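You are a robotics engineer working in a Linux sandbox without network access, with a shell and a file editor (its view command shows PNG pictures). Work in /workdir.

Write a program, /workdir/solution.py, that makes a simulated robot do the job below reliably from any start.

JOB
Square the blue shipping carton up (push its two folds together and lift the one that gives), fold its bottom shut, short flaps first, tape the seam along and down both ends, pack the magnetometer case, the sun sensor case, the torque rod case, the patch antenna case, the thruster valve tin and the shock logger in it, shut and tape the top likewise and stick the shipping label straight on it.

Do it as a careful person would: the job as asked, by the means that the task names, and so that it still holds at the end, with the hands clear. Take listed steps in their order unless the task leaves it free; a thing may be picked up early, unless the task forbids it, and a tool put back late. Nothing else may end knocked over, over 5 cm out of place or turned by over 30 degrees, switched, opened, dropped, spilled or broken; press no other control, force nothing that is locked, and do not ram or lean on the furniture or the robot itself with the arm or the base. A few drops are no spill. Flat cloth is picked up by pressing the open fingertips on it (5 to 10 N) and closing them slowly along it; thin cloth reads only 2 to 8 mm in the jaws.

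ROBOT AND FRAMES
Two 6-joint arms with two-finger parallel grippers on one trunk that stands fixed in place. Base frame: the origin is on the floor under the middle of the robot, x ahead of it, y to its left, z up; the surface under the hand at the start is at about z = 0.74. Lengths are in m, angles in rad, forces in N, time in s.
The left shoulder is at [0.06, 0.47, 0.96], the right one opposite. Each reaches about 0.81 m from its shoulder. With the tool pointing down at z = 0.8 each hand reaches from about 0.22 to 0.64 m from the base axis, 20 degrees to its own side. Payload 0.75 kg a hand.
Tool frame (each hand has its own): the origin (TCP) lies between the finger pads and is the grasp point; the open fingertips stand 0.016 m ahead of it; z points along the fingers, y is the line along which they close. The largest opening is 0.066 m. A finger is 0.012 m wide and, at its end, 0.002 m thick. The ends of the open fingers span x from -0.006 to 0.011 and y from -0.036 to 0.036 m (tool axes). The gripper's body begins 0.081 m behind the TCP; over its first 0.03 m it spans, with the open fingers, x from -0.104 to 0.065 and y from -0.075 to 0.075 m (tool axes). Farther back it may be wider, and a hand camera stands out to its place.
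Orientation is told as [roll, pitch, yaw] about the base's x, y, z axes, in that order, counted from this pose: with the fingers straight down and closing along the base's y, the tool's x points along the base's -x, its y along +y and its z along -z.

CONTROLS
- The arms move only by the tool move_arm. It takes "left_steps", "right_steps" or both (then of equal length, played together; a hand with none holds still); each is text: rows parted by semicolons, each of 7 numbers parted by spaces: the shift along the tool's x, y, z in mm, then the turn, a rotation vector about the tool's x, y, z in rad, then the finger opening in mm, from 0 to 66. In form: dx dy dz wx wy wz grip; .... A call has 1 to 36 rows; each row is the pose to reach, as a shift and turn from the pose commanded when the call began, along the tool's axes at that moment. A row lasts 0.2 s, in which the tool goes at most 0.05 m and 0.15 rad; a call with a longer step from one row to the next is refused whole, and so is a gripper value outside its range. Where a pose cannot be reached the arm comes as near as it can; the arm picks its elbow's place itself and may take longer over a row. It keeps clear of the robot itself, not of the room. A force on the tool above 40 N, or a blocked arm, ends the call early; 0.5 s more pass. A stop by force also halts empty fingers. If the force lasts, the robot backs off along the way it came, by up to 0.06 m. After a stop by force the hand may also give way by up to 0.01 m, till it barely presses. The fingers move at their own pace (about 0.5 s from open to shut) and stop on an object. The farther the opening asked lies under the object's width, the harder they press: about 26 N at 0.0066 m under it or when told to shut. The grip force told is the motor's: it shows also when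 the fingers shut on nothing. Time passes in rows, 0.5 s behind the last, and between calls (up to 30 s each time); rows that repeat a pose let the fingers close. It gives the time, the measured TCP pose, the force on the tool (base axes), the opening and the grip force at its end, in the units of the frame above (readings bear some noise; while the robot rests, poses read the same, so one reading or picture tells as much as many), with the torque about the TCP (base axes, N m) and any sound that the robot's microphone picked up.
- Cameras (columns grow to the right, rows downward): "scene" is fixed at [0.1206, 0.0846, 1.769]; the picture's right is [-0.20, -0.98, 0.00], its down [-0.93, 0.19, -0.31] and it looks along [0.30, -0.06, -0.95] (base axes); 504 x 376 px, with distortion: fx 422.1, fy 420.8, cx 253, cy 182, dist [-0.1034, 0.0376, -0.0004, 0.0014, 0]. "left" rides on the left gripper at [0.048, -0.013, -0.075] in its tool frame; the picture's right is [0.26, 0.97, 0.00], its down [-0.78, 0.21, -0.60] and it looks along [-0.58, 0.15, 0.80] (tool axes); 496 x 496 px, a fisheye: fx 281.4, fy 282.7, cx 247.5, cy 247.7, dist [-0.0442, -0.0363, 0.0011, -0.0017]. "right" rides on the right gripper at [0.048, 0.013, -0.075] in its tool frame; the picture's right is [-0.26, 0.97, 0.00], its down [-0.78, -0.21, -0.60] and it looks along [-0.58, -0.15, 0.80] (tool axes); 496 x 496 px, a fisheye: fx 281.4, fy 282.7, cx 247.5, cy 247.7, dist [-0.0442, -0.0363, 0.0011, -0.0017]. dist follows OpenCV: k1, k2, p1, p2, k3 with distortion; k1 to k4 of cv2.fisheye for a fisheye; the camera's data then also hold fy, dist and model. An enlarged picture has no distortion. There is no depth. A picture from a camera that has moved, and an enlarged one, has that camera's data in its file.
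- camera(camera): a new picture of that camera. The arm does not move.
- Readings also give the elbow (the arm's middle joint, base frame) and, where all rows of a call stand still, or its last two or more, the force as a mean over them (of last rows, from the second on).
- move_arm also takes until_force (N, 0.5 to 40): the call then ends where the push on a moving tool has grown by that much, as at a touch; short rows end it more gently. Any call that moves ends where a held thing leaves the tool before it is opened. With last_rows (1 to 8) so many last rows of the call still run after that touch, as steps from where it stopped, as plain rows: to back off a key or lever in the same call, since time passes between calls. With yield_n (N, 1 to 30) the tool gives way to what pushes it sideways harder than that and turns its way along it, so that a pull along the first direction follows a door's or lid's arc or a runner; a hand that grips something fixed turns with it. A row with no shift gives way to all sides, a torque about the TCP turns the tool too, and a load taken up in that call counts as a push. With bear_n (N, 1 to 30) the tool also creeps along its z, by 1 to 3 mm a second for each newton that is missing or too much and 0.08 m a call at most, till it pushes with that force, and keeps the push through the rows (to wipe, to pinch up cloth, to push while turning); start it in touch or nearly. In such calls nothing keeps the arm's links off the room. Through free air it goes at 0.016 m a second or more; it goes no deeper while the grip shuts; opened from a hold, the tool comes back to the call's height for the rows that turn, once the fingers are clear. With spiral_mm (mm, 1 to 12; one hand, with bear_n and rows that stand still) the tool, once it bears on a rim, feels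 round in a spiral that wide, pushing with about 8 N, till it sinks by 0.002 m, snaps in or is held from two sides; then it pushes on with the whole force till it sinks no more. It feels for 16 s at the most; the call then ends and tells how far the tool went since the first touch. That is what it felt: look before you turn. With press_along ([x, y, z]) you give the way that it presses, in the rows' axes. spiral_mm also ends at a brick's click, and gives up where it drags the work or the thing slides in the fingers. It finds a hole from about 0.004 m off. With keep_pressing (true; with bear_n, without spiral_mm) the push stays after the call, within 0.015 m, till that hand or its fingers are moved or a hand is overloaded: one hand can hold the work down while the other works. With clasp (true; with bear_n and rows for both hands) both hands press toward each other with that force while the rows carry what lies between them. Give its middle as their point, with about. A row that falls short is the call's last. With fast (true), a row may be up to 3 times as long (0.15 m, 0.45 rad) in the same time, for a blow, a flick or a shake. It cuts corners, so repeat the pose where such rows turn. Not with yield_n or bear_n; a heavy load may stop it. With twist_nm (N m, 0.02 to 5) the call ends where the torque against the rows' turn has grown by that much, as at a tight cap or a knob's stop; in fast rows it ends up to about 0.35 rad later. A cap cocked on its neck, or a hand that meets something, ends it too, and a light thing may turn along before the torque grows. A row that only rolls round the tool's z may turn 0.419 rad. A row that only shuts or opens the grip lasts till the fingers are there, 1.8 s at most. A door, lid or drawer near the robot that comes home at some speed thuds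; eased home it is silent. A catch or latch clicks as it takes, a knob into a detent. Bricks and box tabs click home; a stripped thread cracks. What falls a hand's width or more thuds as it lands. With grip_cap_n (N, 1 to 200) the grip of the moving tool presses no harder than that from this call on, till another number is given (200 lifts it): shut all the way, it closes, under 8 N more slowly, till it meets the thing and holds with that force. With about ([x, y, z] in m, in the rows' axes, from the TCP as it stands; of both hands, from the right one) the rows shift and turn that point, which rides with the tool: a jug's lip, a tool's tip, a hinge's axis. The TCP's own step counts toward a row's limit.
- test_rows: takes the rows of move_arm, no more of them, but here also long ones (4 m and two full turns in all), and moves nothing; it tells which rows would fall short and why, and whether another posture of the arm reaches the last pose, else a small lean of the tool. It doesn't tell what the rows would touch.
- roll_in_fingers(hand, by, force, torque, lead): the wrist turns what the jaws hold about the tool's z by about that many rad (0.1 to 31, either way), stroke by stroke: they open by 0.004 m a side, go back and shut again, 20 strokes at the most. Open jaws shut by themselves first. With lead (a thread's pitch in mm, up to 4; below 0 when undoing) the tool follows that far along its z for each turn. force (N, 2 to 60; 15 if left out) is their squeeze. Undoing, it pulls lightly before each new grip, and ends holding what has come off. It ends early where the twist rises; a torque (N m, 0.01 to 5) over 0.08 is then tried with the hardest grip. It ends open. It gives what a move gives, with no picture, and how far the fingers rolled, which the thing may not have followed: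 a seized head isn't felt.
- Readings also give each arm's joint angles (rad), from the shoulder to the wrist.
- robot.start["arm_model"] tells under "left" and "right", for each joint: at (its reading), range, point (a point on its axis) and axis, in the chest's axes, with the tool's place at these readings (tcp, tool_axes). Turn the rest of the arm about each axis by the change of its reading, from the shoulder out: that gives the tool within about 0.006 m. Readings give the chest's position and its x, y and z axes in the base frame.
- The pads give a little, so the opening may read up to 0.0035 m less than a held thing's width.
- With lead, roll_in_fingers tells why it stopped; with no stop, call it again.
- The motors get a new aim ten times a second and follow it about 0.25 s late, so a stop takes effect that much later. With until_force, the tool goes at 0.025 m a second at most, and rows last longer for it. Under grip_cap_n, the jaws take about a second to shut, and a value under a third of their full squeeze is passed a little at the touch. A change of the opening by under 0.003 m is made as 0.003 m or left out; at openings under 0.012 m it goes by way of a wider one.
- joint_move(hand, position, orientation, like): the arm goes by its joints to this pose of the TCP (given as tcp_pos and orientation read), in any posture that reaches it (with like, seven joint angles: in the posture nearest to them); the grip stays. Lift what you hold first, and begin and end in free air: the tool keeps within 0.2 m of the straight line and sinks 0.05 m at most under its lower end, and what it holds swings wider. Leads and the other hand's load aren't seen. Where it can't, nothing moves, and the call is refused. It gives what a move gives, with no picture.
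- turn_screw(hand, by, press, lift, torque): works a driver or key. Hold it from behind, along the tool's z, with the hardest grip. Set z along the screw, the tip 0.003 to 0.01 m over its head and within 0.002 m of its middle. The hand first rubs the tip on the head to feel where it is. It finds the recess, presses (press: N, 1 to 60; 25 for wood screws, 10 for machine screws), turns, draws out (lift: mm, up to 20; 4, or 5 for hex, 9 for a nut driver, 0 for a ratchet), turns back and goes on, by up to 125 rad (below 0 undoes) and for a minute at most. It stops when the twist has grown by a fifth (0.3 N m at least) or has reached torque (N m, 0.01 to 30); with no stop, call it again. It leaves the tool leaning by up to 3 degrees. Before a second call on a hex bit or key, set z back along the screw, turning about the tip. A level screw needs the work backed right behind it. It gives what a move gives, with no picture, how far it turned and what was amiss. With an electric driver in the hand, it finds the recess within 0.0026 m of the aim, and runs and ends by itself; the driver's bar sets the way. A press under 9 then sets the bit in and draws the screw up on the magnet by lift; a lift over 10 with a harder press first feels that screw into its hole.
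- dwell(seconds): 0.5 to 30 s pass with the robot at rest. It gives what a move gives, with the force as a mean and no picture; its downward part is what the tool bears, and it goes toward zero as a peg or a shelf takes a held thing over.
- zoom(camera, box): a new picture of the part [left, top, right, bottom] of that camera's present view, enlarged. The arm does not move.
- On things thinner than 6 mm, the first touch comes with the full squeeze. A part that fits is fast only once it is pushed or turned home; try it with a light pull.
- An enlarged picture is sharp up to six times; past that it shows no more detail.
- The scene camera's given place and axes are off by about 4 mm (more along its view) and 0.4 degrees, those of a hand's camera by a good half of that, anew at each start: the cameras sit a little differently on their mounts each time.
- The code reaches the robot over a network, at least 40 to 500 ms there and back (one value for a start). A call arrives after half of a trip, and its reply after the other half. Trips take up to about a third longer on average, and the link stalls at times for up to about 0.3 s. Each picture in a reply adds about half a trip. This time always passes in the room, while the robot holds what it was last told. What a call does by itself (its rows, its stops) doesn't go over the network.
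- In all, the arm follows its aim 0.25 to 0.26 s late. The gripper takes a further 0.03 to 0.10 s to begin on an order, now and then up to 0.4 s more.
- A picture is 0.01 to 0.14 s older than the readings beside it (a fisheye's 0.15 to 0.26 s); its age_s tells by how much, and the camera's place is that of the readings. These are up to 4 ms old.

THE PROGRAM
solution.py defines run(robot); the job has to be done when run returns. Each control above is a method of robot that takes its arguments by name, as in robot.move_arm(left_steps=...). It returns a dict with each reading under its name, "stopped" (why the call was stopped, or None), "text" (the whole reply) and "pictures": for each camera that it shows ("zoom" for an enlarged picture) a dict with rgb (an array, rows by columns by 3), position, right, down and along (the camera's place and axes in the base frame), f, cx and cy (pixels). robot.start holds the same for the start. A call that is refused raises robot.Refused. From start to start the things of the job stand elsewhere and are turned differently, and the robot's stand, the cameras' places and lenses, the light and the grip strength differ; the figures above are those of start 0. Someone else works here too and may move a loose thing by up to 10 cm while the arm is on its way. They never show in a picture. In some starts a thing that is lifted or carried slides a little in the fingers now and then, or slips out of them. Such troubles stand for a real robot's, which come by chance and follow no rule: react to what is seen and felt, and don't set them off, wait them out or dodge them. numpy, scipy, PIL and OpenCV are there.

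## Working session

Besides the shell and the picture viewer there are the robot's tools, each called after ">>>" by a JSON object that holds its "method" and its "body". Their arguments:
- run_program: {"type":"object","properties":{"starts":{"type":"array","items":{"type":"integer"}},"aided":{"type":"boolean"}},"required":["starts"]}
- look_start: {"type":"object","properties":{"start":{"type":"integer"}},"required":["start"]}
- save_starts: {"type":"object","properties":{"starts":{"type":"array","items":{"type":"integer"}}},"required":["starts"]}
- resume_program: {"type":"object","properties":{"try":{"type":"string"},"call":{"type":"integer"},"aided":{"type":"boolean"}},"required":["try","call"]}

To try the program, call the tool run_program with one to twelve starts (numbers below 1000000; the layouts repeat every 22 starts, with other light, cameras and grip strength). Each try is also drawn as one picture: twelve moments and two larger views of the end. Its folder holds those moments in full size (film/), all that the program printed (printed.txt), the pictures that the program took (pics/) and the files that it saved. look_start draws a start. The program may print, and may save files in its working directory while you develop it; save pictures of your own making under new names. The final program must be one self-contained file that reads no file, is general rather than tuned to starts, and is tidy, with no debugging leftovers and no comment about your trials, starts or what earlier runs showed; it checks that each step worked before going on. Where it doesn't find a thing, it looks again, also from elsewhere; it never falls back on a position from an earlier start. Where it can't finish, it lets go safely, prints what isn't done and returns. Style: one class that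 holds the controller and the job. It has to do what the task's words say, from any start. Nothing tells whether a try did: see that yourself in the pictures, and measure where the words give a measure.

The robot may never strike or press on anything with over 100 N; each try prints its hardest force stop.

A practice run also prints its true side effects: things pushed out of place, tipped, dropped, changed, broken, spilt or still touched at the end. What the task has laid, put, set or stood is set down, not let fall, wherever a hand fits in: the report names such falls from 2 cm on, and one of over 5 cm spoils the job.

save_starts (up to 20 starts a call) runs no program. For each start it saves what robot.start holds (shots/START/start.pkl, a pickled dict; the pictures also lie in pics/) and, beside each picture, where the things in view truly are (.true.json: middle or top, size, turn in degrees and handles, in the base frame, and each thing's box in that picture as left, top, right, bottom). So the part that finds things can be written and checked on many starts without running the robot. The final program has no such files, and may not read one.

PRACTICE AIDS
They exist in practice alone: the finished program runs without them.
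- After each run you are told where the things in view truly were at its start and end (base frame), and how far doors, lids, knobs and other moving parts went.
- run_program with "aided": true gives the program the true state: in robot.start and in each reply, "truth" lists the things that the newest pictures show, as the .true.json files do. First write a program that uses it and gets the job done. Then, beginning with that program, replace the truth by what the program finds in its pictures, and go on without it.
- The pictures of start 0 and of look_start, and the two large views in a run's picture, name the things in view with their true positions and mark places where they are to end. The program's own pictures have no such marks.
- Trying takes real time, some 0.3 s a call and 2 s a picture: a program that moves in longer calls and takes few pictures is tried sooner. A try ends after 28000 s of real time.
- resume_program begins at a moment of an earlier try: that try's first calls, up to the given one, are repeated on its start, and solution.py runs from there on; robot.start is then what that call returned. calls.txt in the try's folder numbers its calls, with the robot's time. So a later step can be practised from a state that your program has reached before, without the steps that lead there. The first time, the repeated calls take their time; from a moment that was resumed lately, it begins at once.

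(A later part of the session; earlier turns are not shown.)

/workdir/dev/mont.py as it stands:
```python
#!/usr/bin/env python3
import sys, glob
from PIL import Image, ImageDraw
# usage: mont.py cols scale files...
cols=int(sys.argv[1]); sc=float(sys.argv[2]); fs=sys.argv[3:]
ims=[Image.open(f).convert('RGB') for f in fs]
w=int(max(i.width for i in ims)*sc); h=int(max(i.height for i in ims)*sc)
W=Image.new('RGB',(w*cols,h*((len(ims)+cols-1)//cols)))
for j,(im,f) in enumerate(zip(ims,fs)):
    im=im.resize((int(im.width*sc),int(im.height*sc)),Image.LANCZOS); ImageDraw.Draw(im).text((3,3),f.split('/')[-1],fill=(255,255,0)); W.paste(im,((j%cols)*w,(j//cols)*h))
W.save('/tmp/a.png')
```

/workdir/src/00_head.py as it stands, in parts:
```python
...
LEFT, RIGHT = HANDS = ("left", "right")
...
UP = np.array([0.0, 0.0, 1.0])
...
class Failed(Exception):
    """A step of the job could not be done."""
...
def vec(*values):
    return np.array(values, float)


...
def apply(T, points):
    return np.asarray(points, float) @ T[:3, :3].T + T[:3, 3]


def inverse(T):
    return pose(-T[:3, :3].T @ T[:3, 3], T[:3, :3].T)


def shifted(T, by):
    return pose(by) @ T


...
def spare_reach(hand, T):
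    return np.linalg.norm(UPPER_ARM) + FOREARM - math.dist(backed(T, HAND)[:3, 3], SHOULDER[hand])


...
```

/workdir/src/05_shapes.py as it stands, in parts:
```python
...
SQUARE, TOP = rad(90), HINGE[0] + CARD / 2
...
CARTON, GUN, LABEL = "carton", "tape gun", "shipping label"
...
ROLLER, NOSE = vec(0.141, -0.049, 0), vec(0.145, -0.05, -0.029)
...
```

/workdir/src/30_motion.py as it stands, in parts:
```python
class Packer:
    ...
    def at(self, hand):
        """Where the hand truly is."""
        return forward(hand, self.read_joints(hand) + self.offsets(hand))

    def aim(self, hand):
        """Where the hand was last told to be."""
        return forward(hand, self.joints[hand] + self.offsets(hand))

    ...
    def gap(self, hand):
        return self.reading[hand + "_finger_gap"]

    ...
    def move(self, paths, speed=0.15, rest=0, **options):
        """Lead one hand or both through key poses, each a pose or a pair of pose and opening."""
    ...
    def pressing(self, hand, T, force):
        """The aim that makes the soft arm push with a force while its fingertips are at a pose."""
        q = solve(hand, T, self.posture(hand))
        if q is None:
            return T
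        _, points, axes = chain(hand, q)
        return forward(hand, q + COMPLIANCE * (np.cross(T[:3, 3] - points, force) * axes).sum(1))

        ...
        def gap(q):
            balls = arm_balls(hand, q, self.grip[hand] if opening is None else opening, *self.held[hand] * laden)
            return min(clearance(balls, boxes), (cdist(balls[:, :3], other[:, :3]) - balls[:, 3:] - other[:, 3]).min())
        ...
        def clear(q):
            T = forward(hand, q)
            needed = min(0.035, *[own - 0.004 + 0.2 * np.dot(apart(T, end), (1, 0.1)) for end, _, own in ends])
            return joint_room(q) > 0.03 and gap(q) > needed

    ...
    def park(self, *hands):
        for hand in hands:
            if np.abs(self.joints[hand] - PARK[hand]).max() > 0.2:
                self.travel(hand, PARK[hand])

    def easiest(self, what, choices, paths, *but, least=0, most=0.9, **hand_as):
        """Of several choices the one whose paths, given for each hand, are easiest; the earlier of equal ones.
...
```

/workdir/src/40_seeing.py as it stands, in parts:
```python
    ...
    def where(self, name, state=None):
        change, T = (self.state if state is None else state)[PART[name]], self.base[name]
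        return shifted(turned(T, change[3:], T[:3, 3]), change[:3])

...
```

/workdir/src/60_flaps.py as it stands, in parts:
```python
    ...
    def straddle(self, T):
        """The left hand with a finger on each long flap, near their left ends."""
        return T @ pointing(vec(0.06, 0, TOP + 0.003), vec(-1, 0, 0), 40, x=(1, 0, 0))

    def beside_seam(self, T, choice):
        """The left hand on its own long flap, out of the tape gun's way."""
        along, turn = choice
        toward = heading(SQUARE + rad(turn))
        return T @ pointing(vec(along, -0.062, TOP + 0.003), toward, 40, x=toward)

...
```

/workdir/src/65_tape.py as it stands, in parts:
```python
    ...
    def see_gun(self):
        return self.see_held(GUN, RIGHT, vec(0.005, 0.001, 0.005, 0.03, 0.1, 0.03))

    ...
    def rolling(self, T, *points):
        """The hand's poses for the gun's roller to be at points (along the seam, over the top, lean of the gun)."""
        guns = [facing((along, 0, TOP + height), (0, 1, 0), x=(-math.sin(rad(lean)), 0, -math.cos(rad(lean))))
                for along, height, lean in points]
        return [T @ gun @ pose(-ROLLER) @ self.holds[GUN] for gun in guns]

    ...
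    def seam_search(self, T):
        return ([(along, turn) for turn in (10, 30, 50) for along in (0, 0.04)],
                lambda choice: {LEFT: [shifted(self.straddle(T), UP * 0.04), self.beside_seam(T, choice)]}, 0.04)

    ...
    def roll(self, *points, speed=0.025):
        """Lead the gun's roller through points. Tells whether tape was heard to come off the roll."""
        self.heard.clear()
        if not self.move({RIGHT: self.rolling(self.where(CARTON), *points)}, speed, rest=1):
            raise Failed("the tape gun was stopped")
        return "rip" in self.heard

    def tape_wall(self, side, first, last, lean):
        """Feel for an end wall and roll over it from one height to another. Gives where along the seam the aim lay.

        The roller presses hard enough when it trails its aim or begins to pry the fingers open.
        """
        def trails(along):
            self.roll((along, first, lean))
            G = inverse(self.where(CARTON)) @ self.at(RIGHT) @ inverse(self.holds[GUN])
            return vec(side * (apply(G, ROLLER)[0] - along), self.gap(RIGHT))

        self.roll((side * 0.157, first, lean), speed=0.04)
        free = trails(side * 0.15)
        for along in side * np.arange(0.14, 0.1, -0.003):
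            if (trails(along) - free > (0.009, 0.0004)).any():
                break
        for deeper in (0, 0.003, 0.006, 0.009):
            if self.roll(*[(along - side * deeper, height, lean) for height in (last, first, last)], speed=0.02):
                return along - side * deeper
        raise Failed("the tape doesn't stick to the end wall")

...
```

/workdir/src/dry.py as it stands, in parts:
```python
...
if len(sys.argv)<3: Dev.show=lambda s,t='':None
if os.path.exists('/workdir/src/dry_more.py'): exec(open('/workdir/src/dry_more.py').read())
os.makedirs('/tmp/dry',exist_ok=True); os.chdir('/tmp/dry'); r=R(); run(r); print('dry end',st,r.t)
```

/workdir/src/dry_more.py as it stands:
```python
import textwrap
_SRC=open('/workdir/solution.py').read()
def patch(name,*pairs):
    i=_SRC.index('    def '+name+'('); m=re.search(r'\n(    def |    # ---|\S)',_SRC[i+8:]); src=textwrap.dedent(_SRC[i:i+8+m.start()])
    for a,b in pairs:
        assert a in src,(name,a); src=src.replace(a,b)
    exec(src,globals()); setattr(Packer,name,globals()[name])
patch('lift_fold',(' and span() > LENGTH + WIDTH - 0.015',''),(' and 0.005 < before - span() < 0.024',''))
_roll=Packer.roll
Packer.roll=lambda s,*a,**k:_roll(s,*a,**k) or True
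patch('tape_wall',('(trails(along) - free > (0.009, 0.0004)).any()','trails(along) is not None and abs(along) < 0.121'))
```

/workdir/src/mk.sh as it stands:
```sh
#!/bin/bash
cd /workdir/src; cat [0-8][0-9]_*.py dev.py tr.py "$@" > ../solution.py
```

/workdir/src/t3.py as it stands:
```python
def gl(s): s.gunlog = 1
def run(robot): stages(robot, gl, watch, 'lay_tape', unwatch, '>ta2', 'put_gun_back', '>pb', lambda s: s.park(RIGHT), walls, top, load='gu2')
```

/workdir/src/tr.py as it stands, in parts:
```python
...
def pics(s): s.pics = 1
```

>>> {"method": "resume_program", "body": {"try": "082_start0", "call": 183, "aided": true}}

```text
start 0: the program ran to its end; ended at 428 s after 30 calls; force stops 0; side effects: ship carton back bottom is still touched; ship carton front bottom is still touched; ship gun is still touched; picture: runs/090_start0/film.png
truly, at the start (base frame, m): blue shipping carton middle [0.391, -0.018, 0.742], turned -96.0 degrees; magnetometer case middle [0.532, 0.235, 0.754], turned -41.0 degrees; blue shipping carton inside top [0.346, -0.013, 0.828], turned -96.0 degrees; sun sensor case middle [0.585, 0.082, 0.753], turned 87.0 degrees; torque rod case middle [0.401, 0.359, 0.754], turned -23.0 degrees; patch antenna case middle [0.442, 0.157, 0.751], turned 100.0 degrees; thruster valve tin middle [0.304, 0.316, 0.756], turned 8.0 degrees; shock logger middle [0.334, 0.212, 0.75], turned 44.0 degrees; shipping label middle [0.658, -0.363, 0.815], turned -92.0 degrees; blue shipping carton left wall middle [0.394, 0.017, 0.749], turned to 2.0 degrees (shut 90.0, open 0.0); blue shipping carton left top flap middle [0.484, 0.008, 0.749], turned to 0.0 degrees (shut 90.0, open 0.0); blue shipping carton left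 bottom flap middle [0.305, 0.026, 0.749], turned to 0.0 degrees (shut 90.0, open 0.0); blue shipping carton back bottom flap middle [0.28, -0.177, 0.752], turned to 0.0 degrees (shut 90.0, open 0.0); blue shipping carton front bottom flap middle [0.297, -0.008, 0.742], turned to 0.0 degrees (shut 90.0, open 0.0); blue shipping carton back wall middle [0.374, -0.187, 0.752], turned to 178.0 degrees (shut 90.0, open 0.0); blue shipping carton front top flap middle [0.484, -0.027, 0.742], turned to 0.0 degrees (shut 90.0, open 0.0)
truly, at the end (base frame, m): blue shipping carton middle [0.307, -0.171, 0.876], turned -31.0 degrees; magnetometer case middle [0.532, 0.235, 0.754], turned -41.0 degrees; blue shipping carton inside top [0.352, -0.097, 0.921], turned -31.0 degrees; sun sensor case middle [0.585, 0.082, 0.753], turned 87.0 degrees; torque rod case middle [0.401, 0.359, 0.754], turned -23.0 degrees; patch antenna case middle [0.442, 0.157, 0.751], turned 100.0 degrees; thruster valve tin middle [0.304, 0.316, 0.756], turned 8.0 degrees; shock logger middle [0.334, 0.212, 0.75], turned 44.0 degrees; shipping label middle [0.658, -0.363, 0.815], turned -92.0 degrees; blue shipping carton left bottom flap middle [0.283, -0.053, 0.922], turned to 91.3 degrees (shut 90.0, open 0.0); blue shipping carton back bottom flap middle [0.369, -0.057, 0.927], turned to 90.3 degrees (shut 90.0, open 0.0); blue shipping carton front bottom flap middle [0.329, -0.134, 0.927], turned to 90.3 degrees (shut 90.0, open 0.0); red tape gun middle [0.474, -0.377, 0.914], turned 26.0 degrees; blue shipping carton left wall middle [0.245, -0.032, 0.876], turned to 92.1 degrees (shut 90.0, open 0.0); blue shipping carton back wall middle [0.391, -0.02, 0.876], turned to 87.9 degrees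 (shut 90.0, open 0.0); blue shipping carton right bottom flap middle [0.416, -0.138, 0.923], turned to 90.5 degrees (shut 90.0, open 0.0)
truly, parts that move: blue shipping carton left wall turns from 90 (shut) to 0 (open) degrees: 2 at the start, 2 to 92.1 on the way, 92.1 at the end; blue shipping carton left top flap turns from 90 (shut) to 0 (open) degrees: 0 at the start, 0 to 0 on the way, 0 at the end; blue shipping carton left bottom flap turns from 90 (shut) to 0 (open) degrees: 0 at the start, 0 to 91.4 on the way, 91.3 at the end; blue shipping carton back bottom flap turns from 90 (shut) to 0 (open) degrees: 0 at the start, 0 to 90.3 on the way, 90.3 at the end; blue shipping carton front bottom flap turns from 90 (shut) to 0 (open) degrees: 0 at the start, 0 to 90.3 on the way, 90.3 at the end; blue shipping carton back wall turns from 90 (shut) to 0 (open) degrees: 178 at the start, 87.9 to 178 on the way, 87.9 at the end; blue shipping carton front top flap turns from 90 (shut) to 0 (open) degrees: 0 at the start, 0 to 0 on the way, 0 at the end; blue shipping carton right bottom flap turns from 90 (shut) to 0 (open) degrees: 90.6 at the start, 90.5 to 90.6 on the way, 90.5 at the end
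```

```bash
cd /workdir/runs/090_start0; cat log.txt | grep -v "mv |\|  <" | cut -c1-170; python3 /workdir/dev/mont.py 4 0.8 f0*.png
```

```text
from /workdir/runs/082_start0/gu2.pkl
== watch
 truth ([0.308, -0.171, 0.876], -31.0, 90) lw=92 ltf=-0 lbf=91 bbf=90 fbf=90 bw=88 ftf=1 btf=-0 rw=92 rbf=91 rtf=0
== second
est hold [-0.037 -0.017 -0.009] pitch 45.6 twist x 0.8 z 0.1
true hold [-0.042 -0.022 -0.011] pitch 46.4 twist x 1.0 z -0.2
[-165    0  -15] [-168    0    1] lean -14 roll 0 yaw -0 g21.6 | true [-167    1   -6] lean -14 roll -0 yaw 0 []
  [188] fit tape right 0.79 [ 0.559 -0.224  1.048] 146.8  [-0.1  0.4 -0.6  1.2  1.6  2.1]
est hold [-0.042 -0.017 -0.012] pitch 46.2 twist x -0.6 z 0.4
true hold [-0.042 -0.022 -0.011] pitch 46.6 twist x 0.7 z -0.6
[-165    0  -15] [-167   -1    0] lean -15 roll -0 yaw -0 g21.6 | true [-171    0   -1] lean -14 roll 0 yaw 0 []
[-160  -40  -48] [-164    1  -44] lean -47 roll 0 yaw 0 g21.6 | true [-165    2  -48] lean -46 roll 1 yaw 1 []
  [195] fit tape right 0.80 [ 0.604 -0.25   0.945] 148.7  [-0.1  0.4 -0.5  1.3  1.6  2.1]
est hold [-0.042 -0.017 -0.012] pitch 46.2 twist x -0.9 z 0.5
true hold [-0.042 -0.02  -0.011] pitch 45.5 twist x -0.4 z -0.2
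[-160  -40  -48] [-163    1  -47] lean -48 roll 1 yaw 0 g21.6 | true [-164    3  -50] lean -47 roll 1 yaw -0 []
[-110   40   -5] [-112   -2   41] lean -5 roll -0 yaw 0 g21.6 | true [-119   -1   40] lean -3 roll -0 yaw 0 []
  [203] fit tape right 0.81 [ 0.496 -0.181  1.106] 155.4  [-0.1  0.4 -0.6  1.2  1.6  2.1]
est hold [-0.043 -0.017 -0.01 ] pitch 45.5 twist x 0.0 z -0.2
true hold [-0.042 -0.023 -0.011] pitch 46.3 twist x 1.3 z -0.8
[-110   40   -5] [-112   -1   41] lean -5 roll -0 yaw 0 g21.6 | true [-116   -4   41] lean -4 roll -1 yaw 3 []
[-165   40  -15] [-169    0   40] lean -14 roll 0 yaw 0 g21.6 | true [-174    0   38] lean -13 roll -0 yaw 0 []
  [212] fit tape right 0.68 [ 0.468 -0.375  0.915] 26.8  [-0.1  0.4 -0.5  1.2  1.8  2.1]
est hold [-0.042 -0.017 -0.008] pitch 44.9 twist x 0.3 z -0.3
true hold [-0.044 -0.017  0.01 ] pitch 120.0 twist x 58.9 z -15.5
 truth ([0.307, -0.171, 0.876], -31.0, 90) lw=92 ltf=-0 lbf=91 bbf=90 fbf=90 bw=88 ftf=1 btf=-0 rw=92 rbf=90 rtf=0
[213] t=427 end | l [ 0.306 -0.066  0.932] e[ 9 -8 31] F[ 2  0 16] g65.8 | r [ 0.453 -0.401  0.95 ] e[3 1 0] F[-6 -1 -5] g21.6/26
```

View /tmp/a.png

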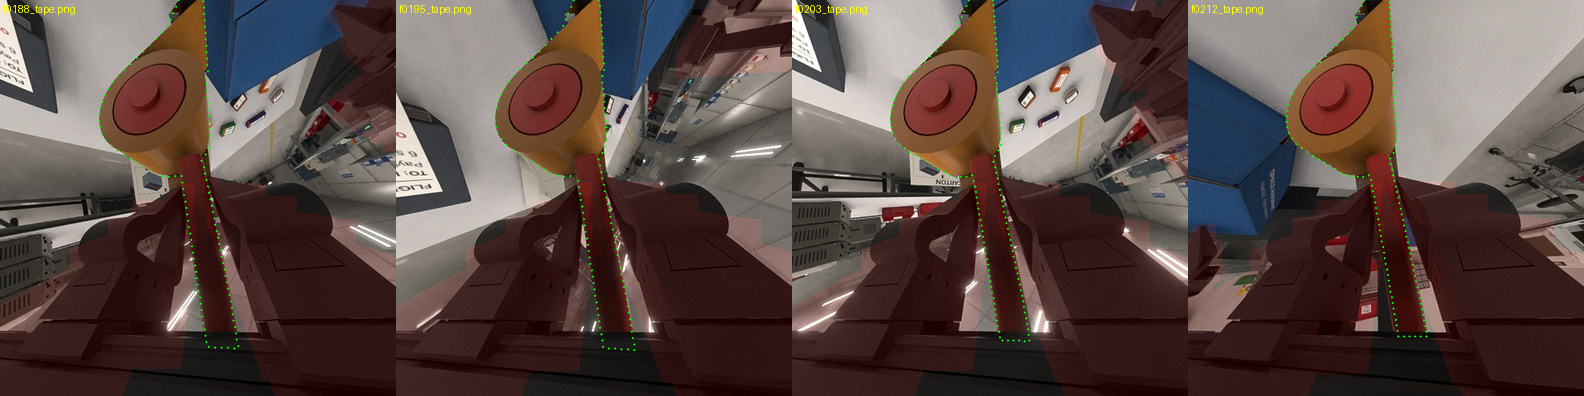

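```bash
cd /workdir/src; python3 - <<'E'
p='65_tape.py'; s=open(p).read()
s=s[:s.index("    def tape_wall(self")]+'''    def press_roller(self, point, inward):
        """Step the roller from a point in the air into the card, until it trails its aim or pries the fingers open.

        Gives the point that is then aimed at.
        """
        def trails(aim):
            self.roll(aim)
            G = inverse(self.where(CARTON)) @ self.at(RIGHT) @ inverse(self.holds[GUN])
            return vec((aim[:2] - (apply(G, ROLLER) - UP * TOP)[::2]) @ inward[:2], self.gap(RIGHT))

        self.roll(point, speed=0.04)
        self.see_gun()
        free = trails(point + inward * 0.006)
        for depth in np.arange(0.018, 0.052, 0.003):
            if (trails(point + inward * depth) - free > (0.009, 0.0004)).any():
                return point + inward * depth
        raise Failed("the tape gun doesn't meet the carton")

    def tape_wall(self, point, inward, end):
        """Roll over an end wall to some height, pressing harder until the tape comes. Gives the aim along the seam."""
        along, first, lean = self.press_roller(point, inward)
        for deeper in inward[0] * vec(0, 0.003, 0.006, 0.009):
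            if self.roll((along + deeper, first, lean), (along + deeper, end, lean), speed=0.02):
                return along + deeper
        raise Failed("the tape doesn't stick to the end wall")

    def lay_tape(self):
        """Roll the tape up the right end wall, along the seam and down the left end wall, and cut it."""
        T = self.where(CARTON)
        start = self.tape_wall(vec(-0.155, -0.042, -48), vec(1, 0, 0), 0.002)
        self.roll((start, 0.03, -35), (-0.108, 0.034, -12))
        height = self.press_roller(vec(-0.108, 0.034, -5), -vec(0, 1, 0))[1]
        self.roll((-0.03, height, 0))
        choices, path, _ = self.seam_search(T)
        H = self.beside_seam(T, self.easiest("hold the carton", choices, path, CARTON, opening=0.04)[0])
        self.move({LEFT: [shifted(self.straddle(T), UP * 0.04), (shifted(H, UP * 0.04), 0.04)]}, 0.1)
        self.move({LEFT: self.pressing(LEFT, H, -UP * 11)}, 0.04)
        self.roll((0.06, height, 12), (0.126, height, 28), (0.138, height + 0.014, 35), (0.157, 0.028, 65))
        end = self.tape_wall(vec(0.157, -0.005, 70), -vec(1, 0, 0), -0.045)
        self.roll((end + 0.003, -0.045, 55), (end + 0.003, -0.045, 38))
        self.roll((0.16, -0.04, 45), (0.16, 0.05, 45), speed=0.06)
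        self.move({LEFT: shifted(H, UP * 0.06 - T[:3, 1] * 0.04)})
        self.park(LEFT)
        self.roll((0.05, 0.045, 20), (-0.16, 0.045, -5), speed=0.08)
'''
open(p,'w').write(s)
p='dry_more.py'; s=open(p).read()
s=s[:s.index("patch('tape_wall'")]+"patch('press_roller',('(trails(point + inward * depth) - free > (0.009, 0.0004)).any()','trails(point + inward * depth) is not None and depth > 0.03'))\n"
open(p,'w').write(s)
E
./mk.sh tlib.py t3.py; ./dry.py 0 | tail -5 | cut -c1-200
```

```text
  easiest reach the tape gun T {'r': (0.55, [0.1, 0.2, 2.1, -0.0, 1.0, 2.8])}
  easiest swing the tape gun [[0.38, -0.47, 1.01], 72, 1] {'r': (0.55, [0.2, 0.4, 1.4, -0.1, 1.7, 2.9])}
== walls
== top
dry end 0 191.89999999999998
```

>>> {"method": "resume_program", "body": {"try": "082_start0", "call": 183, "aided": true}}

```text
start 0: the program ran to its end; ended at 387 s after 5 calls; force stops 0; side effects: ship carton back bottom is still touched; ship carton front bottom is still touched; ship gun is still touched; picture: runs/091_start0/film.png
truly, at the start (base frame, m): blue shipping carton middle [0.391, -0.018, 0.742], turned -96.0 degrees; magnetometer case middle [0.532, 0.235, 0.754], turned -41.0 degrees; blue shipping carton inside top [0.346, -0.013, 0.828], turned -96.0 degrees; sun sensor case middle [0.585, 0.082, 0.753], turned 87.0 degrees; torque rod case middle [0.401, 0.359, 0.754], turned -23.0 degrees; patch antenna case middle [0.442, 0.157, 0.751], turned 100.0 degrees; thruster valve tin middle [0.304, 0.316, 0.756], turned 8.0 degrees; shock logger middle [0.334, 0.212, 0.75], turned 44.0 degrees; shipping label middle [0.658, -0.363, 0.815], turned -92.0 degrees; blue shipping carton left wall middle [0.394, 0.017, 0.749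], turned to 2.0 degrees (shut 90.0, open 0.0); blue shipping carton left top flap middle [0.484, 0.008, 0.749], turned to 0.0 degrees (shut 90.0, open 0.0); blue shipping carton left bottom flap middle [0.305, 0.026, 0.749], turned to 0.0 degrees (shut 90.0, open 0.0); blue shipping carton back bottom flap middle [0.28, -0.177, 0.752], turned to 0.0 degrees (shut 90.0, open 0.0); blue shipping carton front bottom flap middle [0.297, -0.008, 0.742], turned to 0.0 degrees (shut 90.0, open 0.0); blue shipping carton back wall middle [0.374, -0.187, 0.752], turned to 178.0 degrees (shut 90.0, open 0.0); blue shipping carton front top flap middle [0.484, -0.027, 0.742], turned to 0.0 degrees (shut 90.0, open 0.0)
truly, at the end (base frame, m): blue shipping carton middle [0.307, -0.171, 0.876], turned -31.0 degrees; magnetometer case middle [0.532, 0.235, 0.754], turned -41.0 degrees; blue shipping carton inside top [0.352, -0.097, 0.921], turned -31.0 degrees; sun sensor case middle [0.585, 0.082, 0.753], turned 87.0 degrees; torque rod case middle [0.401, 0.359, 0.754], turned -23.0 degrees; patch antenna case middle [0.442, 0.157, 0.751], turned 100.0 degrees; thruster valve tin middle [0.304, 0.316, 0.756], turned 8.0 degrees; shock logger middle [0.334, 0.212, 0.75], turned 44.0 degrees; shipping label middle [0.658, -0.363, 0.815], turned -92.0 degrees; blue shipping carton left bottom flap middle [0.283, -0.053, 0.922], turned to 91.3 degrees (shut 90.0, open 0.0); blue shipping carton back bottom flap middle [0.37, -0.056, 0.927], turned to 90.3 degrees (shut 90.0, open 0.0); blue shipping carton front bottom flap middle [0.33, -0.134, 0.927], turned to 90.3 degrees (shut 90.0, open 0.0); red tape gun middle [0.596, -0.244, 0.934], turned 144.0 degrees; blue shipping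 carton left wall middle [0.246, -0.032, 0.876], turned to 92.1 degrees (shut 90.0, open 0.0); blue shipping carton back wall middle [0.392, -0.019, 0.876], turned to 87.9 degrees (shut 90.0, open 0.0); blue shipping carton right bottom flap middle [0.416, -0.137, 0.923], turned to 90.6 degrees (shut 90.0, open 0.0)
truly, parts that move: blue shipping carton left wall turns from 90 (shut) to 0 (open) degrees: 2 at the start, 2 to 92.1 on the way, 92.1 at the end; blue shipping carton left top flap turns from 90 (shut) to 0 (open) degrees: 0 at the start, 0 to 0 on the way, 0 at the end; blue shipping carton left bottom flap turns from 90 (shut) to 0 (open) degrees: 0 at the start, 0 to 91.4 on the way, 91.3 at the end; blue shipping carton back bottom flap turns from 90 (shut) to 0 (open) degrees: 0 at the start, 0 to 90.3 on the way, 90.3 at the end; blue shipping carton front bottom flap turns from 90 (shut) to 0 (open) degrees: 0 at the start, 0 to 90.3 on the way, 90.3 at the end; blue shipping carton back wall turns from 90 (shut) to 0 (open) degrees: 178 at the start, 87.9 to 178 on the way, 87.9 at the end; blue shipping carton front top flap turns from 90 (shut) to 0 (open) degrees: 0 at the start, 0 to 0 on the way, 0 at the end; blue shipping carton right bottom flap turns from 90 (shut) to 0 (open) degrees: 90.6 at the start, 90.6 to 90.6 on the way, 90.6 at the end
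```

```bash
cd /workdir/runs/091_start0; cat log.txt | grep -v "mv |\|  <\|truth\|easiest" | cut -c1-150; python3 /workdir/dev/mont.py 3 0.7 c.png d.png e.png
```

```text
from /workdir/runs/082_start0/gu2.pkl
== gl
== watch
== lay_tape
[-155  -42  -48] [-158    2  -45] lean -47 roll 0 yaw -0 g21.6 | true [-150   -9  -55] lean -47 roll -3 yaw 3 []
  [188] fit tape right 0.77 [ 0.593 -0.243  0.937] 143.2  [-0.2  0.4 -0.5  1.2  1.6  2.1]
ker.roll(s, *points, **k); h = list(s.heard); T = s.where(CARTON); G = inverse(T) @ s.at(RIGHT) @ inverse(s.holds[GUN]); t = ''
  File "solution.py", line 1473, in roll
    if not self.move({RIGHT: self.rolling(self.where(CARTON), *points)}, speed, rest=1):
           ~~~~~~~~~^^^^^^^^^^^^^^^^^^^^^^^^^^^^^^^^^^^^^^^^^^^^^^^^^^^^^^^^^^^^^^^^^^^
  File "solution.py", line 1577, in move
    r = super().move(paths, speed, rest, **o); s.show('mv'); return r
  File "solution.py", line 624, in move
    goals = {hand: self.joints_for(hand, blend(k[i][0], k[i + 1][0], (part + 1) / parts), rows[hand][-1][0])
                   ~~~~~~~~~~~~~~~^^^^^^^^^^^^^^^^^^^^^^^^^^^^^^^^^^^^^^^^^^^^^^^^^^^^^^^^^^^^^^^^^^^^^^^^^^
  File "solution.py", line 636, in joints_for
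    raise Failed(f"the {hand} hand can't reach {np.round(T[:3, 3], 2)}")
<run_path>.Failed: the right hand can't reach [ 0.62 -0.24  0.99]

[188] t=387 end | l [ 0.307 -0.066  0.933] e[10 -8 31] F[ 3  1 15] g65.5 | r [ 0.616 -0.247  0.981] e[ 1 -1  0] F[-11  -1  -5] g21.6/26Traceback (most recent call last):
  File "/workdir/dev/mont.py", line 6, in <module>
    ims=[Image.open(f).convert('RGB') for f in fs]
         ~~~~~~~~~~^^^
    fp = builtins.open(filename, "rb")
FileNotFoundError: [Errno 2] No such file or directory: 'c.png'
```

View /tmp/a.png

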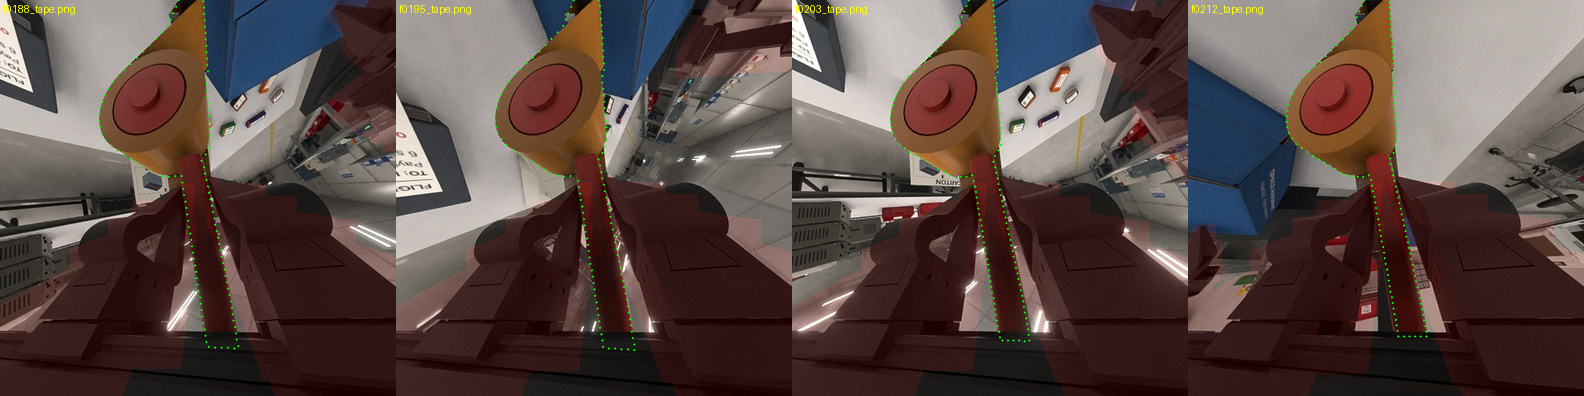

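```bash
cd /workdir/src; python3 - <<'E'
p='65_tape.py'; s=open(p).read()
s=s.replace('''        self.heard.clear()
        if not self.move({RIGHT: self.rolling(self.where(CARTON), *points)}, speed, rest=1):
''','''        def reachable(along, height, lean):
            poses = self.rolling(self.where(CARTON), *[(along, height, lean * share) for share in np.linspace(1, 0.6, 11)])
            return next((T for T in poses if spare_reach(RIGHT, T) > 0.012), poses[-1])

        self.heard.clear()
        if not self.move({RIGHT: [reachable(*point) for point in points]}, speed, rest=1):
''')
open(p,'w').write(s)
E
./mk.sh tlib.py t3.py; ./dry.py 0 | tail -2 | cut -c1-200; cat > /workdir/src/v.sh <<'E'
#!/bin/bash
# v.sh RUN cols scale pics...: compact log and montage
cd /workdir/runs/$1*/ ; cat log.txt | grep -v "mv |\|  <\|easiest\|^  File\|^    [~a-z]${X:+\\|$X}" | sed -n "/${F:-^}/,\$p" | cut -c1-${W:-150}; shift; rm -f /tmp/a.png; [ -n "$1" ] && python3 /workdir/dev/mont.py $1 $2 $(shift; shift; ls $@ 2>/dev/null)
E
chmod +x v.sh
```

```text
== top
dry end 0 191.89999999999998
```

>>> {"method": "resume_program", "body": {"try": "082_start0", "call": 183, "aided": true}}

```text
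start 0: the program ran to its end; ended at 594 s after 100 calls; force stops 0; side effects: none; picture: runs/092_start0/film.png
truly, at the start (base frame, m): blue shipping carton middle [0.391, -0.018, 0.742], turned -96.0 degrees; magnetometer case middle [0.532, 0.235, 0.754], turned -41.0 degrees; blue shipping carton inside top [0.346, -0.013, 0.828], turned -96.0 degrees; sun sensor case middle [0.585, 0.082, 0.753], turned 87.0 degrees; torque rod case middle [0.401, 0.359, 0.754], turned -23.0 degrees; patch antenna case middle [0.442, 0.157, 0.751], turned 100.0 degrees; thruster valve tin middle [0.304, 0.316, 0.756], turned 8.0 degrees; shock logger middle [0.334, 0.212, 0.75], turned 44.0 degrees; shipping label middle [0.658, -0.363, 0.815], turned -92.0 degrees; blue shipping carton left wall middle [0.394, 0.017, 0.749], turned to 2.0 degrees (shut 90.0, open 0.0); blue shipping carton left top flap middle [0.484, 0.008, 0.749], turned to 0.0 degrees (shut 90.0, open 0.0); blue shipping carton left bottom flap middle [0.305, 0.026, 0.749], turned to 0.0 degrees (shut 90.0, open 0.0); blue shipping carton back bottom flap middle [0.28, -0.177, 0.752], turned to 0.0 degrees (shut 90.0, open 0.0); blue shipping carton front bottom flap middle [0.297, -0.008, 0.742], turned to 0.0 degrees (shut 90.0, open 0.0); blue shipping carton back wall middle [0.374, -0.187, 0.752], turned to 178.0 degrees (shut 90.0, open 0.0); blue shipping carton front top flap middle [0.484, -0.027, 0.742], turned to 0.0 degrees (shut 90.0, open 0.0)
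truly, at the end (base frame, m): blue shipping carton middle [0.307, -0.162, 0.876], turned -31.0 degrees; magnetometer case middle [0.532, 0.235, 0.754], turned -41.0 degrees; blue shipping carton inside top [0.352, -0.088, 0.921], turned -31.0 degrees; sun sensor case middle [0.585, 0.082, 0.753], turned 87.0 degrees; torque rod case middle [0.401, 0.359, 0.754], turned -23.0 degrees; patch antenna case middle [0.442, 0.157, 0.751], turned 100.0 degrees; thruster valve tin middle [0.304, 0.316, 0.756], turned 8.0 degrees; shock logger middle [0.334, 0.212, 0.75], turned 44.0 degrees; shipping label middle [0.658, -0.363, 0.815], turned -92.0 degrees
truly, parts that move: blue shipping carton left wall turns from 90 (shut) to 0 (open) degrees: 2 at the start, 2 to 92.1 on the way, 92 at the end; blue shipping carton left top flap turns from 90 (shut) to 0 (open) degrees: 0 at the start, 0 to 0 on the way, -0 at the end; blue shipping carton left bottom flap turns from 90 (shut) to 0 (open) degrees: 0 at the start, 0 to 91.4 on the way, 91.2 at the end; blue shipping carton back bottom flap turns from 90 (shut) to 0 (open) degrees: 0 at the start, 0 to 90.3 on the way, 90.3 at the end; blue shipping carton front bottom flap turns from 90 (shut) to 0 (open) degrees: 0 at the start, 0 to 90.3 on the way, 90.2 at the end; blue shipping carton back wall turns from 90 (shut) to 0 (open) degrees: 178 at the start, 87.9 to 178 on the way, 88 at the end; blue shipping carton front top flap turns from 90 (shut) to 0 (open) degrees: 0 at the start, 0 to 0.7 on the way, 0.7 at the end; blue shipping carton right bottom flap turns from 90 (shut) to 0 (open) degrees: 90.6 at the start, 90.4 to 90.6 on the way, 90.4 at the end
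```

```bash
cd /workdir/src; X=truth ./v.sh 092 3 0.7 c.png d.png e.png
```

```text
from /workdir/runs/082_start0/gu2.pkl
== gl
== watch
== lay_tape
[-155  -42  -48] [-159    1  -46] lean -47 roll 0 yaw 0 g21.6 | true [-155    6  -53] lean -46 roll -1 yaw -1 []
  [188] fit tape right 0.78 [ 0.594 -0.247  0.94 ] 147.9  [-0.1  0.4 -0.5  1.2  1.6  2.1]
[-149  -42  -48] [-152    2  -47] lean -47 roll 0 yaw -1 g21.6 | true [-153    2  -52] lean -46 roll 1 yaw 1 []
[-137  -42  -48] [-140    1  -47] lean -47 roll 0 yaw -0 g21.6 | true [-141    1  -52] lean -46 roll 1 yaw 1 []
[-134  -42  -48] [-138    2  -47] lean -47 roll 0 yaw -0 g21.6 | true [-140    1  -52] lean -46 roll 1 yaw 1 []
[-131  -42  -48] [-137    1  -48] lean -47 roll 0 yaw -0 g21.6 | true [-138    0  -52] lean -46 roll 1 yaw 1 []
[-128  -42  -48] [-136    1  -48] lean -46 roll -0 yaw 0 g21.6 | true [-138    2  -52] lean -45 roll -0 yaw -0 []
[-125  -42  -48] [-135    1  -48] lean -46 roll -0 yaw 0 g21.6 | true [-137    2  -53] lean -45 roll 0 yaw 0 []
[-122  -42  -48] [-135    1  -48] lean -46 roll -0 yaw 0 g21.8 | true [-138    1  -56] lean -44 roll 0 yaw 1 []
[-122    2  -48] [-133    3   -2] lean -45 roll -1 yaw -0 g21.8 | true [-139    3  -12] lean -42 roll -0 yaw 0 []
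[-119    2  -48] [-131    3   -6] lean -45 roll -1 yaw -0 g22.1 | true [-137    2  -17] lean -42 roll -0 yaw 0 ['rip', 'rip', 'rip']
[-108   34  -12] [-111    0   34] lean -12 roll 0 yaw -0 g21.8 | true [-121   -2   29] lean -9 roll -0 yaw 0 ['rip']
[-108   34   -5] [-109   -1   35] lean -5 roll -0 yaw 0 g21.6 | true [-118  -12   33] lean -3 roll -1 yaw 8 []
  [213] fit tape right 0.78 [ 0.494 -0.18   1.098] 144.1  [-0.1  0.4 -0.5  1.2  1.7  2.1]
[-108   28   -5] [-109    0   28] lean -5 roll 0 yaw -0 g21.6 | true [-114   -1   28] lean -5 roll 0 yaw 0 []
[-108   16   -5] [-111   -1   18] lean -5 roll -0 yaw 0 g21.6 | true [-116    1   17] lean -4 roll -0 yaw -2 []
[-108   13   -5] [-111   -1   14] lean -5 roll -0 yaw 0 g21.6 | true [-116    0   14] lean -4 roll -0 yaw -2 []
[-108   10   -5] [-111   -1   13] lean -5 roll -0 yaw 0 g21.6 | true [-117  -11   13] lean -4 roll -1 yaw 7 []
[-108    7   -5] [-110   -3   13] lean -5 roll -1 yaw 0 g21.6 | true [-116    1   13] lean -4 roll -1 yaw -5 []
[-108    4   -5] [-110   -3   12] lean -5 roll -1 yaw 0 g21.6 | true [-114   -5   12] lean -5 roll -1 yaw 0 []
[-108    1   -5] [-110   -4   12] lean -5 roll -1 yaw 0 g21.6 | true [-114   -5   12] lean -5 roll -1 yaw 0 ['rip']
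[-30   1   0] [-31  -4  11] lean 0 roll -1 yaw 0 g21.6 | true [-34  -6  13] lean -0 roll -1 yaw -0 ['rip', 'rip']
[157  28  65] [161   1  24] lean 64 roll -0 yaw 0 g21.8 | true [155  -5  24] lean 61 roll 0 yaw 1 ['rip', 'rip', 'rip', 'rip', 'rip', 'rip', 'rip']
[157  -5  70] [160   2 -11] lean 69 roll 0 yaw 0 g21.8 | true [155  -4 -12] lean 66 roll -0 yaw 1 []
  [240] fit tape right 0.69 [0.114 0.047 1.012] -31.8  [-0.1  0.4 -0.6  1.1  1.8  2.1]
[151  -5  70] [154   2 -11] lean 69 roll -0 yaw 1 g21.8 | true [146  -6  -5] lean 68 roll -1 yaw 2 []
[139  -5  70] [144   1 -11] lean 68 roll -0 yaw 0 g21.8 | true [136  -7  -5] lean 68 roll -1 yaw 1 []
[136  -5  70] [143   1 -12] lean 68 roll -1 yaw 0 g21.8 | true [137  -6  -7] lean 67 roll -1 yaw 1 []
[133  -5  70] [142   0 -13] lean 68 roll -1 yaw -0 g21.8 | true [136  -7 -10] lean 66 roll -1 yaw 1 []
[130  -5  70] [141   1 -13] lean 68 roll -1 yaw -0 g21.8 | true [136  -7 -11] lean 66 roll -1 yaw 1 ['rip']
[127  -5  70] [139   1 -13] lean 68 roll -1 yaw -0 g22.1 | true [136  -9 -14] lean 64 roll -1 yaw -1 []
[127 -45  70] [137   1 -53] lean 68 roll -1 yaw -0 g22.1 | true [136 -10 -55] lean 64 roll -1 yaw -1 ['rip']
[130 -45  38] [138   1 -49] lean 37 roll -0 yaw 0 g22.4 | true [138 -13 -49] lean 34 roll -1 yaw -1 []
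[160  50  45] [166   1  47] lean 44 roll -0 yaw 0 g22.4 | true [165 -11  46] lean 40 roll -1 yaw -1 []
[-160   45   -5] [-163    0   46] lean -5 roll 0 yaw 0 g22.1 | true [-169    2   44] lean -5 roll -2 yaw 0 ['snap']
== unwatch
== >ta2
checkpoint ta2 call 264
== put_gun_back
  [268] fit tape right 0.70 [ 0.466 -0.375  0.911] 27.2  [-0.1  0.4 -0.5  1.2  1.7  2.1]
== >pb
checkpoint pb call 273
== <lambda>
== walls
== top
[283] t=594 end | l [0.152 0.611 1.044] e[2 0 1] F[ 2  1 -3] g40.0 | r [ 0.149 -0.612  1.042] e[-1  0 -1] F[ 1 -1  1] g40.0
```

View /tmp/a.png

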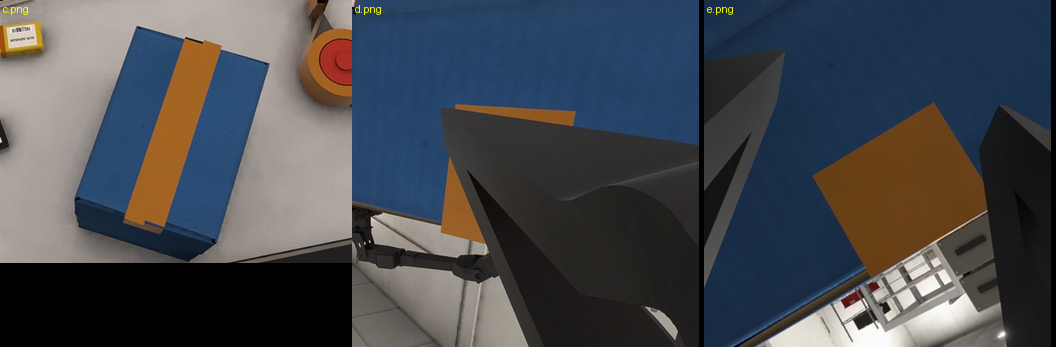

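```bash
cd /workdir/src; python3 - <<'E'
p='65_tape.py'; s=open(p).read()
old=s[s.index("    def tape_wall(self"):s.index("    def lay_tape(")]
s=s.replace(old,'''    def tape_wall(self, side, first, last, leans, firmer):
        """Roll over an end wall from one height to another, pressing harder until the tape comes.

        The squarer the gun stands on the wall, the less it pries the fingers. Gives the aim along the seam and the lean.
        """
        def path(lean):
            return {RIGHT: self.rolling(self.where(CARTON), (side * 0.155, first, lean), (side * 0.135, -0.058, lean))}

        try:
            lean = self.easiest("", leans, path, CARTON, least=0.39, most=0.4)[0]
        except Failed:
            lean = leans[-1]
        along = self.press_roller(vec(side * 0.155, first, lean), vec(-side, 0, 0))[0]
        for along in along - side * (firmer + vec(0, 0.003, 0.006, 0.009)):
            if self.roll((along, first, lean), (along, last, lean), speed=0.02):
                return along, lean
        raise Failed("the tape doesn't stick to the end wall")

''')
s=s.replace('''        start = self.tape_wall(vec(-0.155, -0.042, -48), vec(1, 0, 0), 0.002)
        self.roll((start, 0.03, -35), (-0.108, 0.034, -12))
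''','''        along, lean = self.tape_wall(-1, -0.042, 0.002, (-60, -56, -52, -48), 0.003)
        self.roll((along, 0.004, -45), (along, 0.03, -35), (-0.108, 0.034, -12))
''')
s=s.replace('''        end = self.tape_wall(vec(0.157, -0.005, 70), -vec(1, 0, 0), -0.045)
        self.roll((end + 0.003, -0.045, 55), (end + 0.003, -0.045, 38))
''','''        along, lean = self.tape_wall(1, -0.005, -0.048, (82, 78, 74, 70, 66), 0.004)
        for lean in (50, 42, 34, 26):
            self.roll((along, -0.046, lean))
            if "snap" in self.heard:
                break
''')
s=s.replace("self.roll((-0.03, height, 0))","height -= 0.002\n        self.roll((-0.03, height, 0))")
open(p,'w').write(s)
E
./mk.sh tlib.py t3.py; ./dry.py 0 | cut -c1-100 | awk 'NR%4==0'
```

```text
== lay_tape
[-134  -42  -48] [-134    0  -42] lean -48 roll 0 yaw -0 g0.0  []
[-122  -42  -48] [-122    0  -42] lean -48 roll 0 yaw 0 g0.0  []
[-108   28   -5] [-108    0   28] lean -5 roll -0 yaw 0 g0.0  []
[-108    7   -5] [-108    0    7] lean -5 roll 0 yaw -0 g0.0  []
[157  28  65] [157   0  28] lean 65 roll 0 yaw -0 g0.0  []
[134  -5  82] [134   0  -5] lean 82 roll -0 yaw -0 g0.0  []
[122  -5  82] [122   0  -5] lean 82 roll -0 yaw 0 g0.0  []
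[118 -46  34] [118   0 -46] lean 34 roll 0 yaw 0 g0.0  []
  easiest swing the tape gun [[0.38, -0.47, 1.01], 72, 1] {'r': (0.55, [0.2, 0.4, 1.4, -0.1, 1.7, 2.
== >ta2
checkpoint pb call 244
== walls
```

>>> {"method": "resume_program", "body": {"try": "082_start0", "call": 183, "aided": true}}

```text
start 0: the program ran to its end; ended at 602 s after 100 calls; force stops 0; side effects: none; picture: runs/093_start0/film.png
truly, at the start (base frame, m): blue shipping carton middle [0.391, -0.018, 0.742], turned -96.0 degrees; magnetometer case middle [0.532, 0.235, 0.754], turned -41.0 degrees; blue shipping carton inside top [0.346, -0.013, 0.828], turned -96.0 degrees; sun sensor case middle [0.585, 0.082, 0.753], turned 87.0 degrees; torque rod case middle [0.401, 0.359, 0.754], turned -23.0 degrees; patch antenna case middle [0.442, 0.157, 0.751], turned 100.0 degrees; thruster valve tin middle [0.304, 0.316, 0.756], turned 8.0 degrees; shock logger middle [0.334, 0.212, 0.75], turned 44.0 degrees; shipping label middle [0.658, -0.363, 0.815], turned -92.0 degrees; blue shipping carton left wall middle [0.394, 0.017, 0.749], turned to 2.0 degrees (shut 90.0, open 0.0); blue shipping carton left top flap middle [0.484, 0.008, 0.749], turned to 0.0 degrees (shut 90.0, open 0.0); blue shipping carton left bottom flap middle [0.305, 0.026, 0.749], turned to 0.0 degrees (shut 90.0, open 0.0); blue shipping carton back bottom flap middle [0.28, -0.177, 0.752], turned to 0.0 degrees (shut 90.0, open 0.0); blue shipping carton front bottom flap middle [0.297, -0.008, 0.742], turned to 0.0 degrees (shut 90.0, open 0.0); blue shipping carton back wall middle [0.374, -0.187, 0.752], turned to 178.0 degrees (shut 90.0, open 0.0); blue shipping carton front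 top flap middle [0.484, -0.027, 0.742], turned to 0.0 degrees (shut 90.0, open 0.0)
truly, at the end (base frame, m): blue shipping carton middle [0.309, -0.162, 0.876], turned -31.0 degrees; magnetometer case middle [0.532, 0.235, 0.754], turned -41.0 degrees; blue shipping carton inside top [0.353, -0.087, 0.921], turned -31.0 degrees; sun sensor case middle [0.585, 0.082, 0.753], turned 87.0 degrees; torque rod case middle [0.401, 0.359, 0.754], turned -23.0 degrees; patch antenna case middle [0.442, 0.157, 0.751], turned 100.0 degrees; thruster valve tin middle [0.304, 0.316, 0.756], turned 8.0 degrees; shock logger middle [0.334, 0.212, 0.75], turned 44.0 degrees; shipping label middle [0.658, -0.363, 0.815], turned -92.0 degrees
truly, parts that move: blue shipping carton left wall turns from 90 (shut) to 0 (open) degrees: 2 at the start, 2 to 92.1 on the way, 92 at the end; blue shipping carton left top flap turns from 90 (shut) to 0 (open) degrees: 0 at the start, 0 to 0 on the way, -0 at the end; blue shipping carton left bottom flap turns from 90 (shut) to 0 (open) degrees: 0 at the start, 0 to 91.4 on the way, 91.2 at the end; blue shipping carton back bottom flap turns from 90 (shut) to 0 (open) degrees: 0 at the start, 0 to 90.3 on the way, 90.3 at the end; blue shipping carton front bottom flap turns from 90 (shut) to 0 (open) degrees: 0 at the start, 0 to 90.3 on the way, 90.1 at the end; blue shipping carton back wall turns from 90 (shut) to 0 (open) degrees: 178 at the start, 87.9 to 178 on the way, 88 at the end; blue shipping carton front top flap turns from 90 (shut) to 0 (open) degrees: 0 at the start, 0 to 0.5 on the way, 0.5 at the end; blue shipping carton right bottom flap turns from 90 (shut) to 0 (open) degrees: 90.6 at the start, 90.4 to 90.6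 on the way, 90.4 at the end
```

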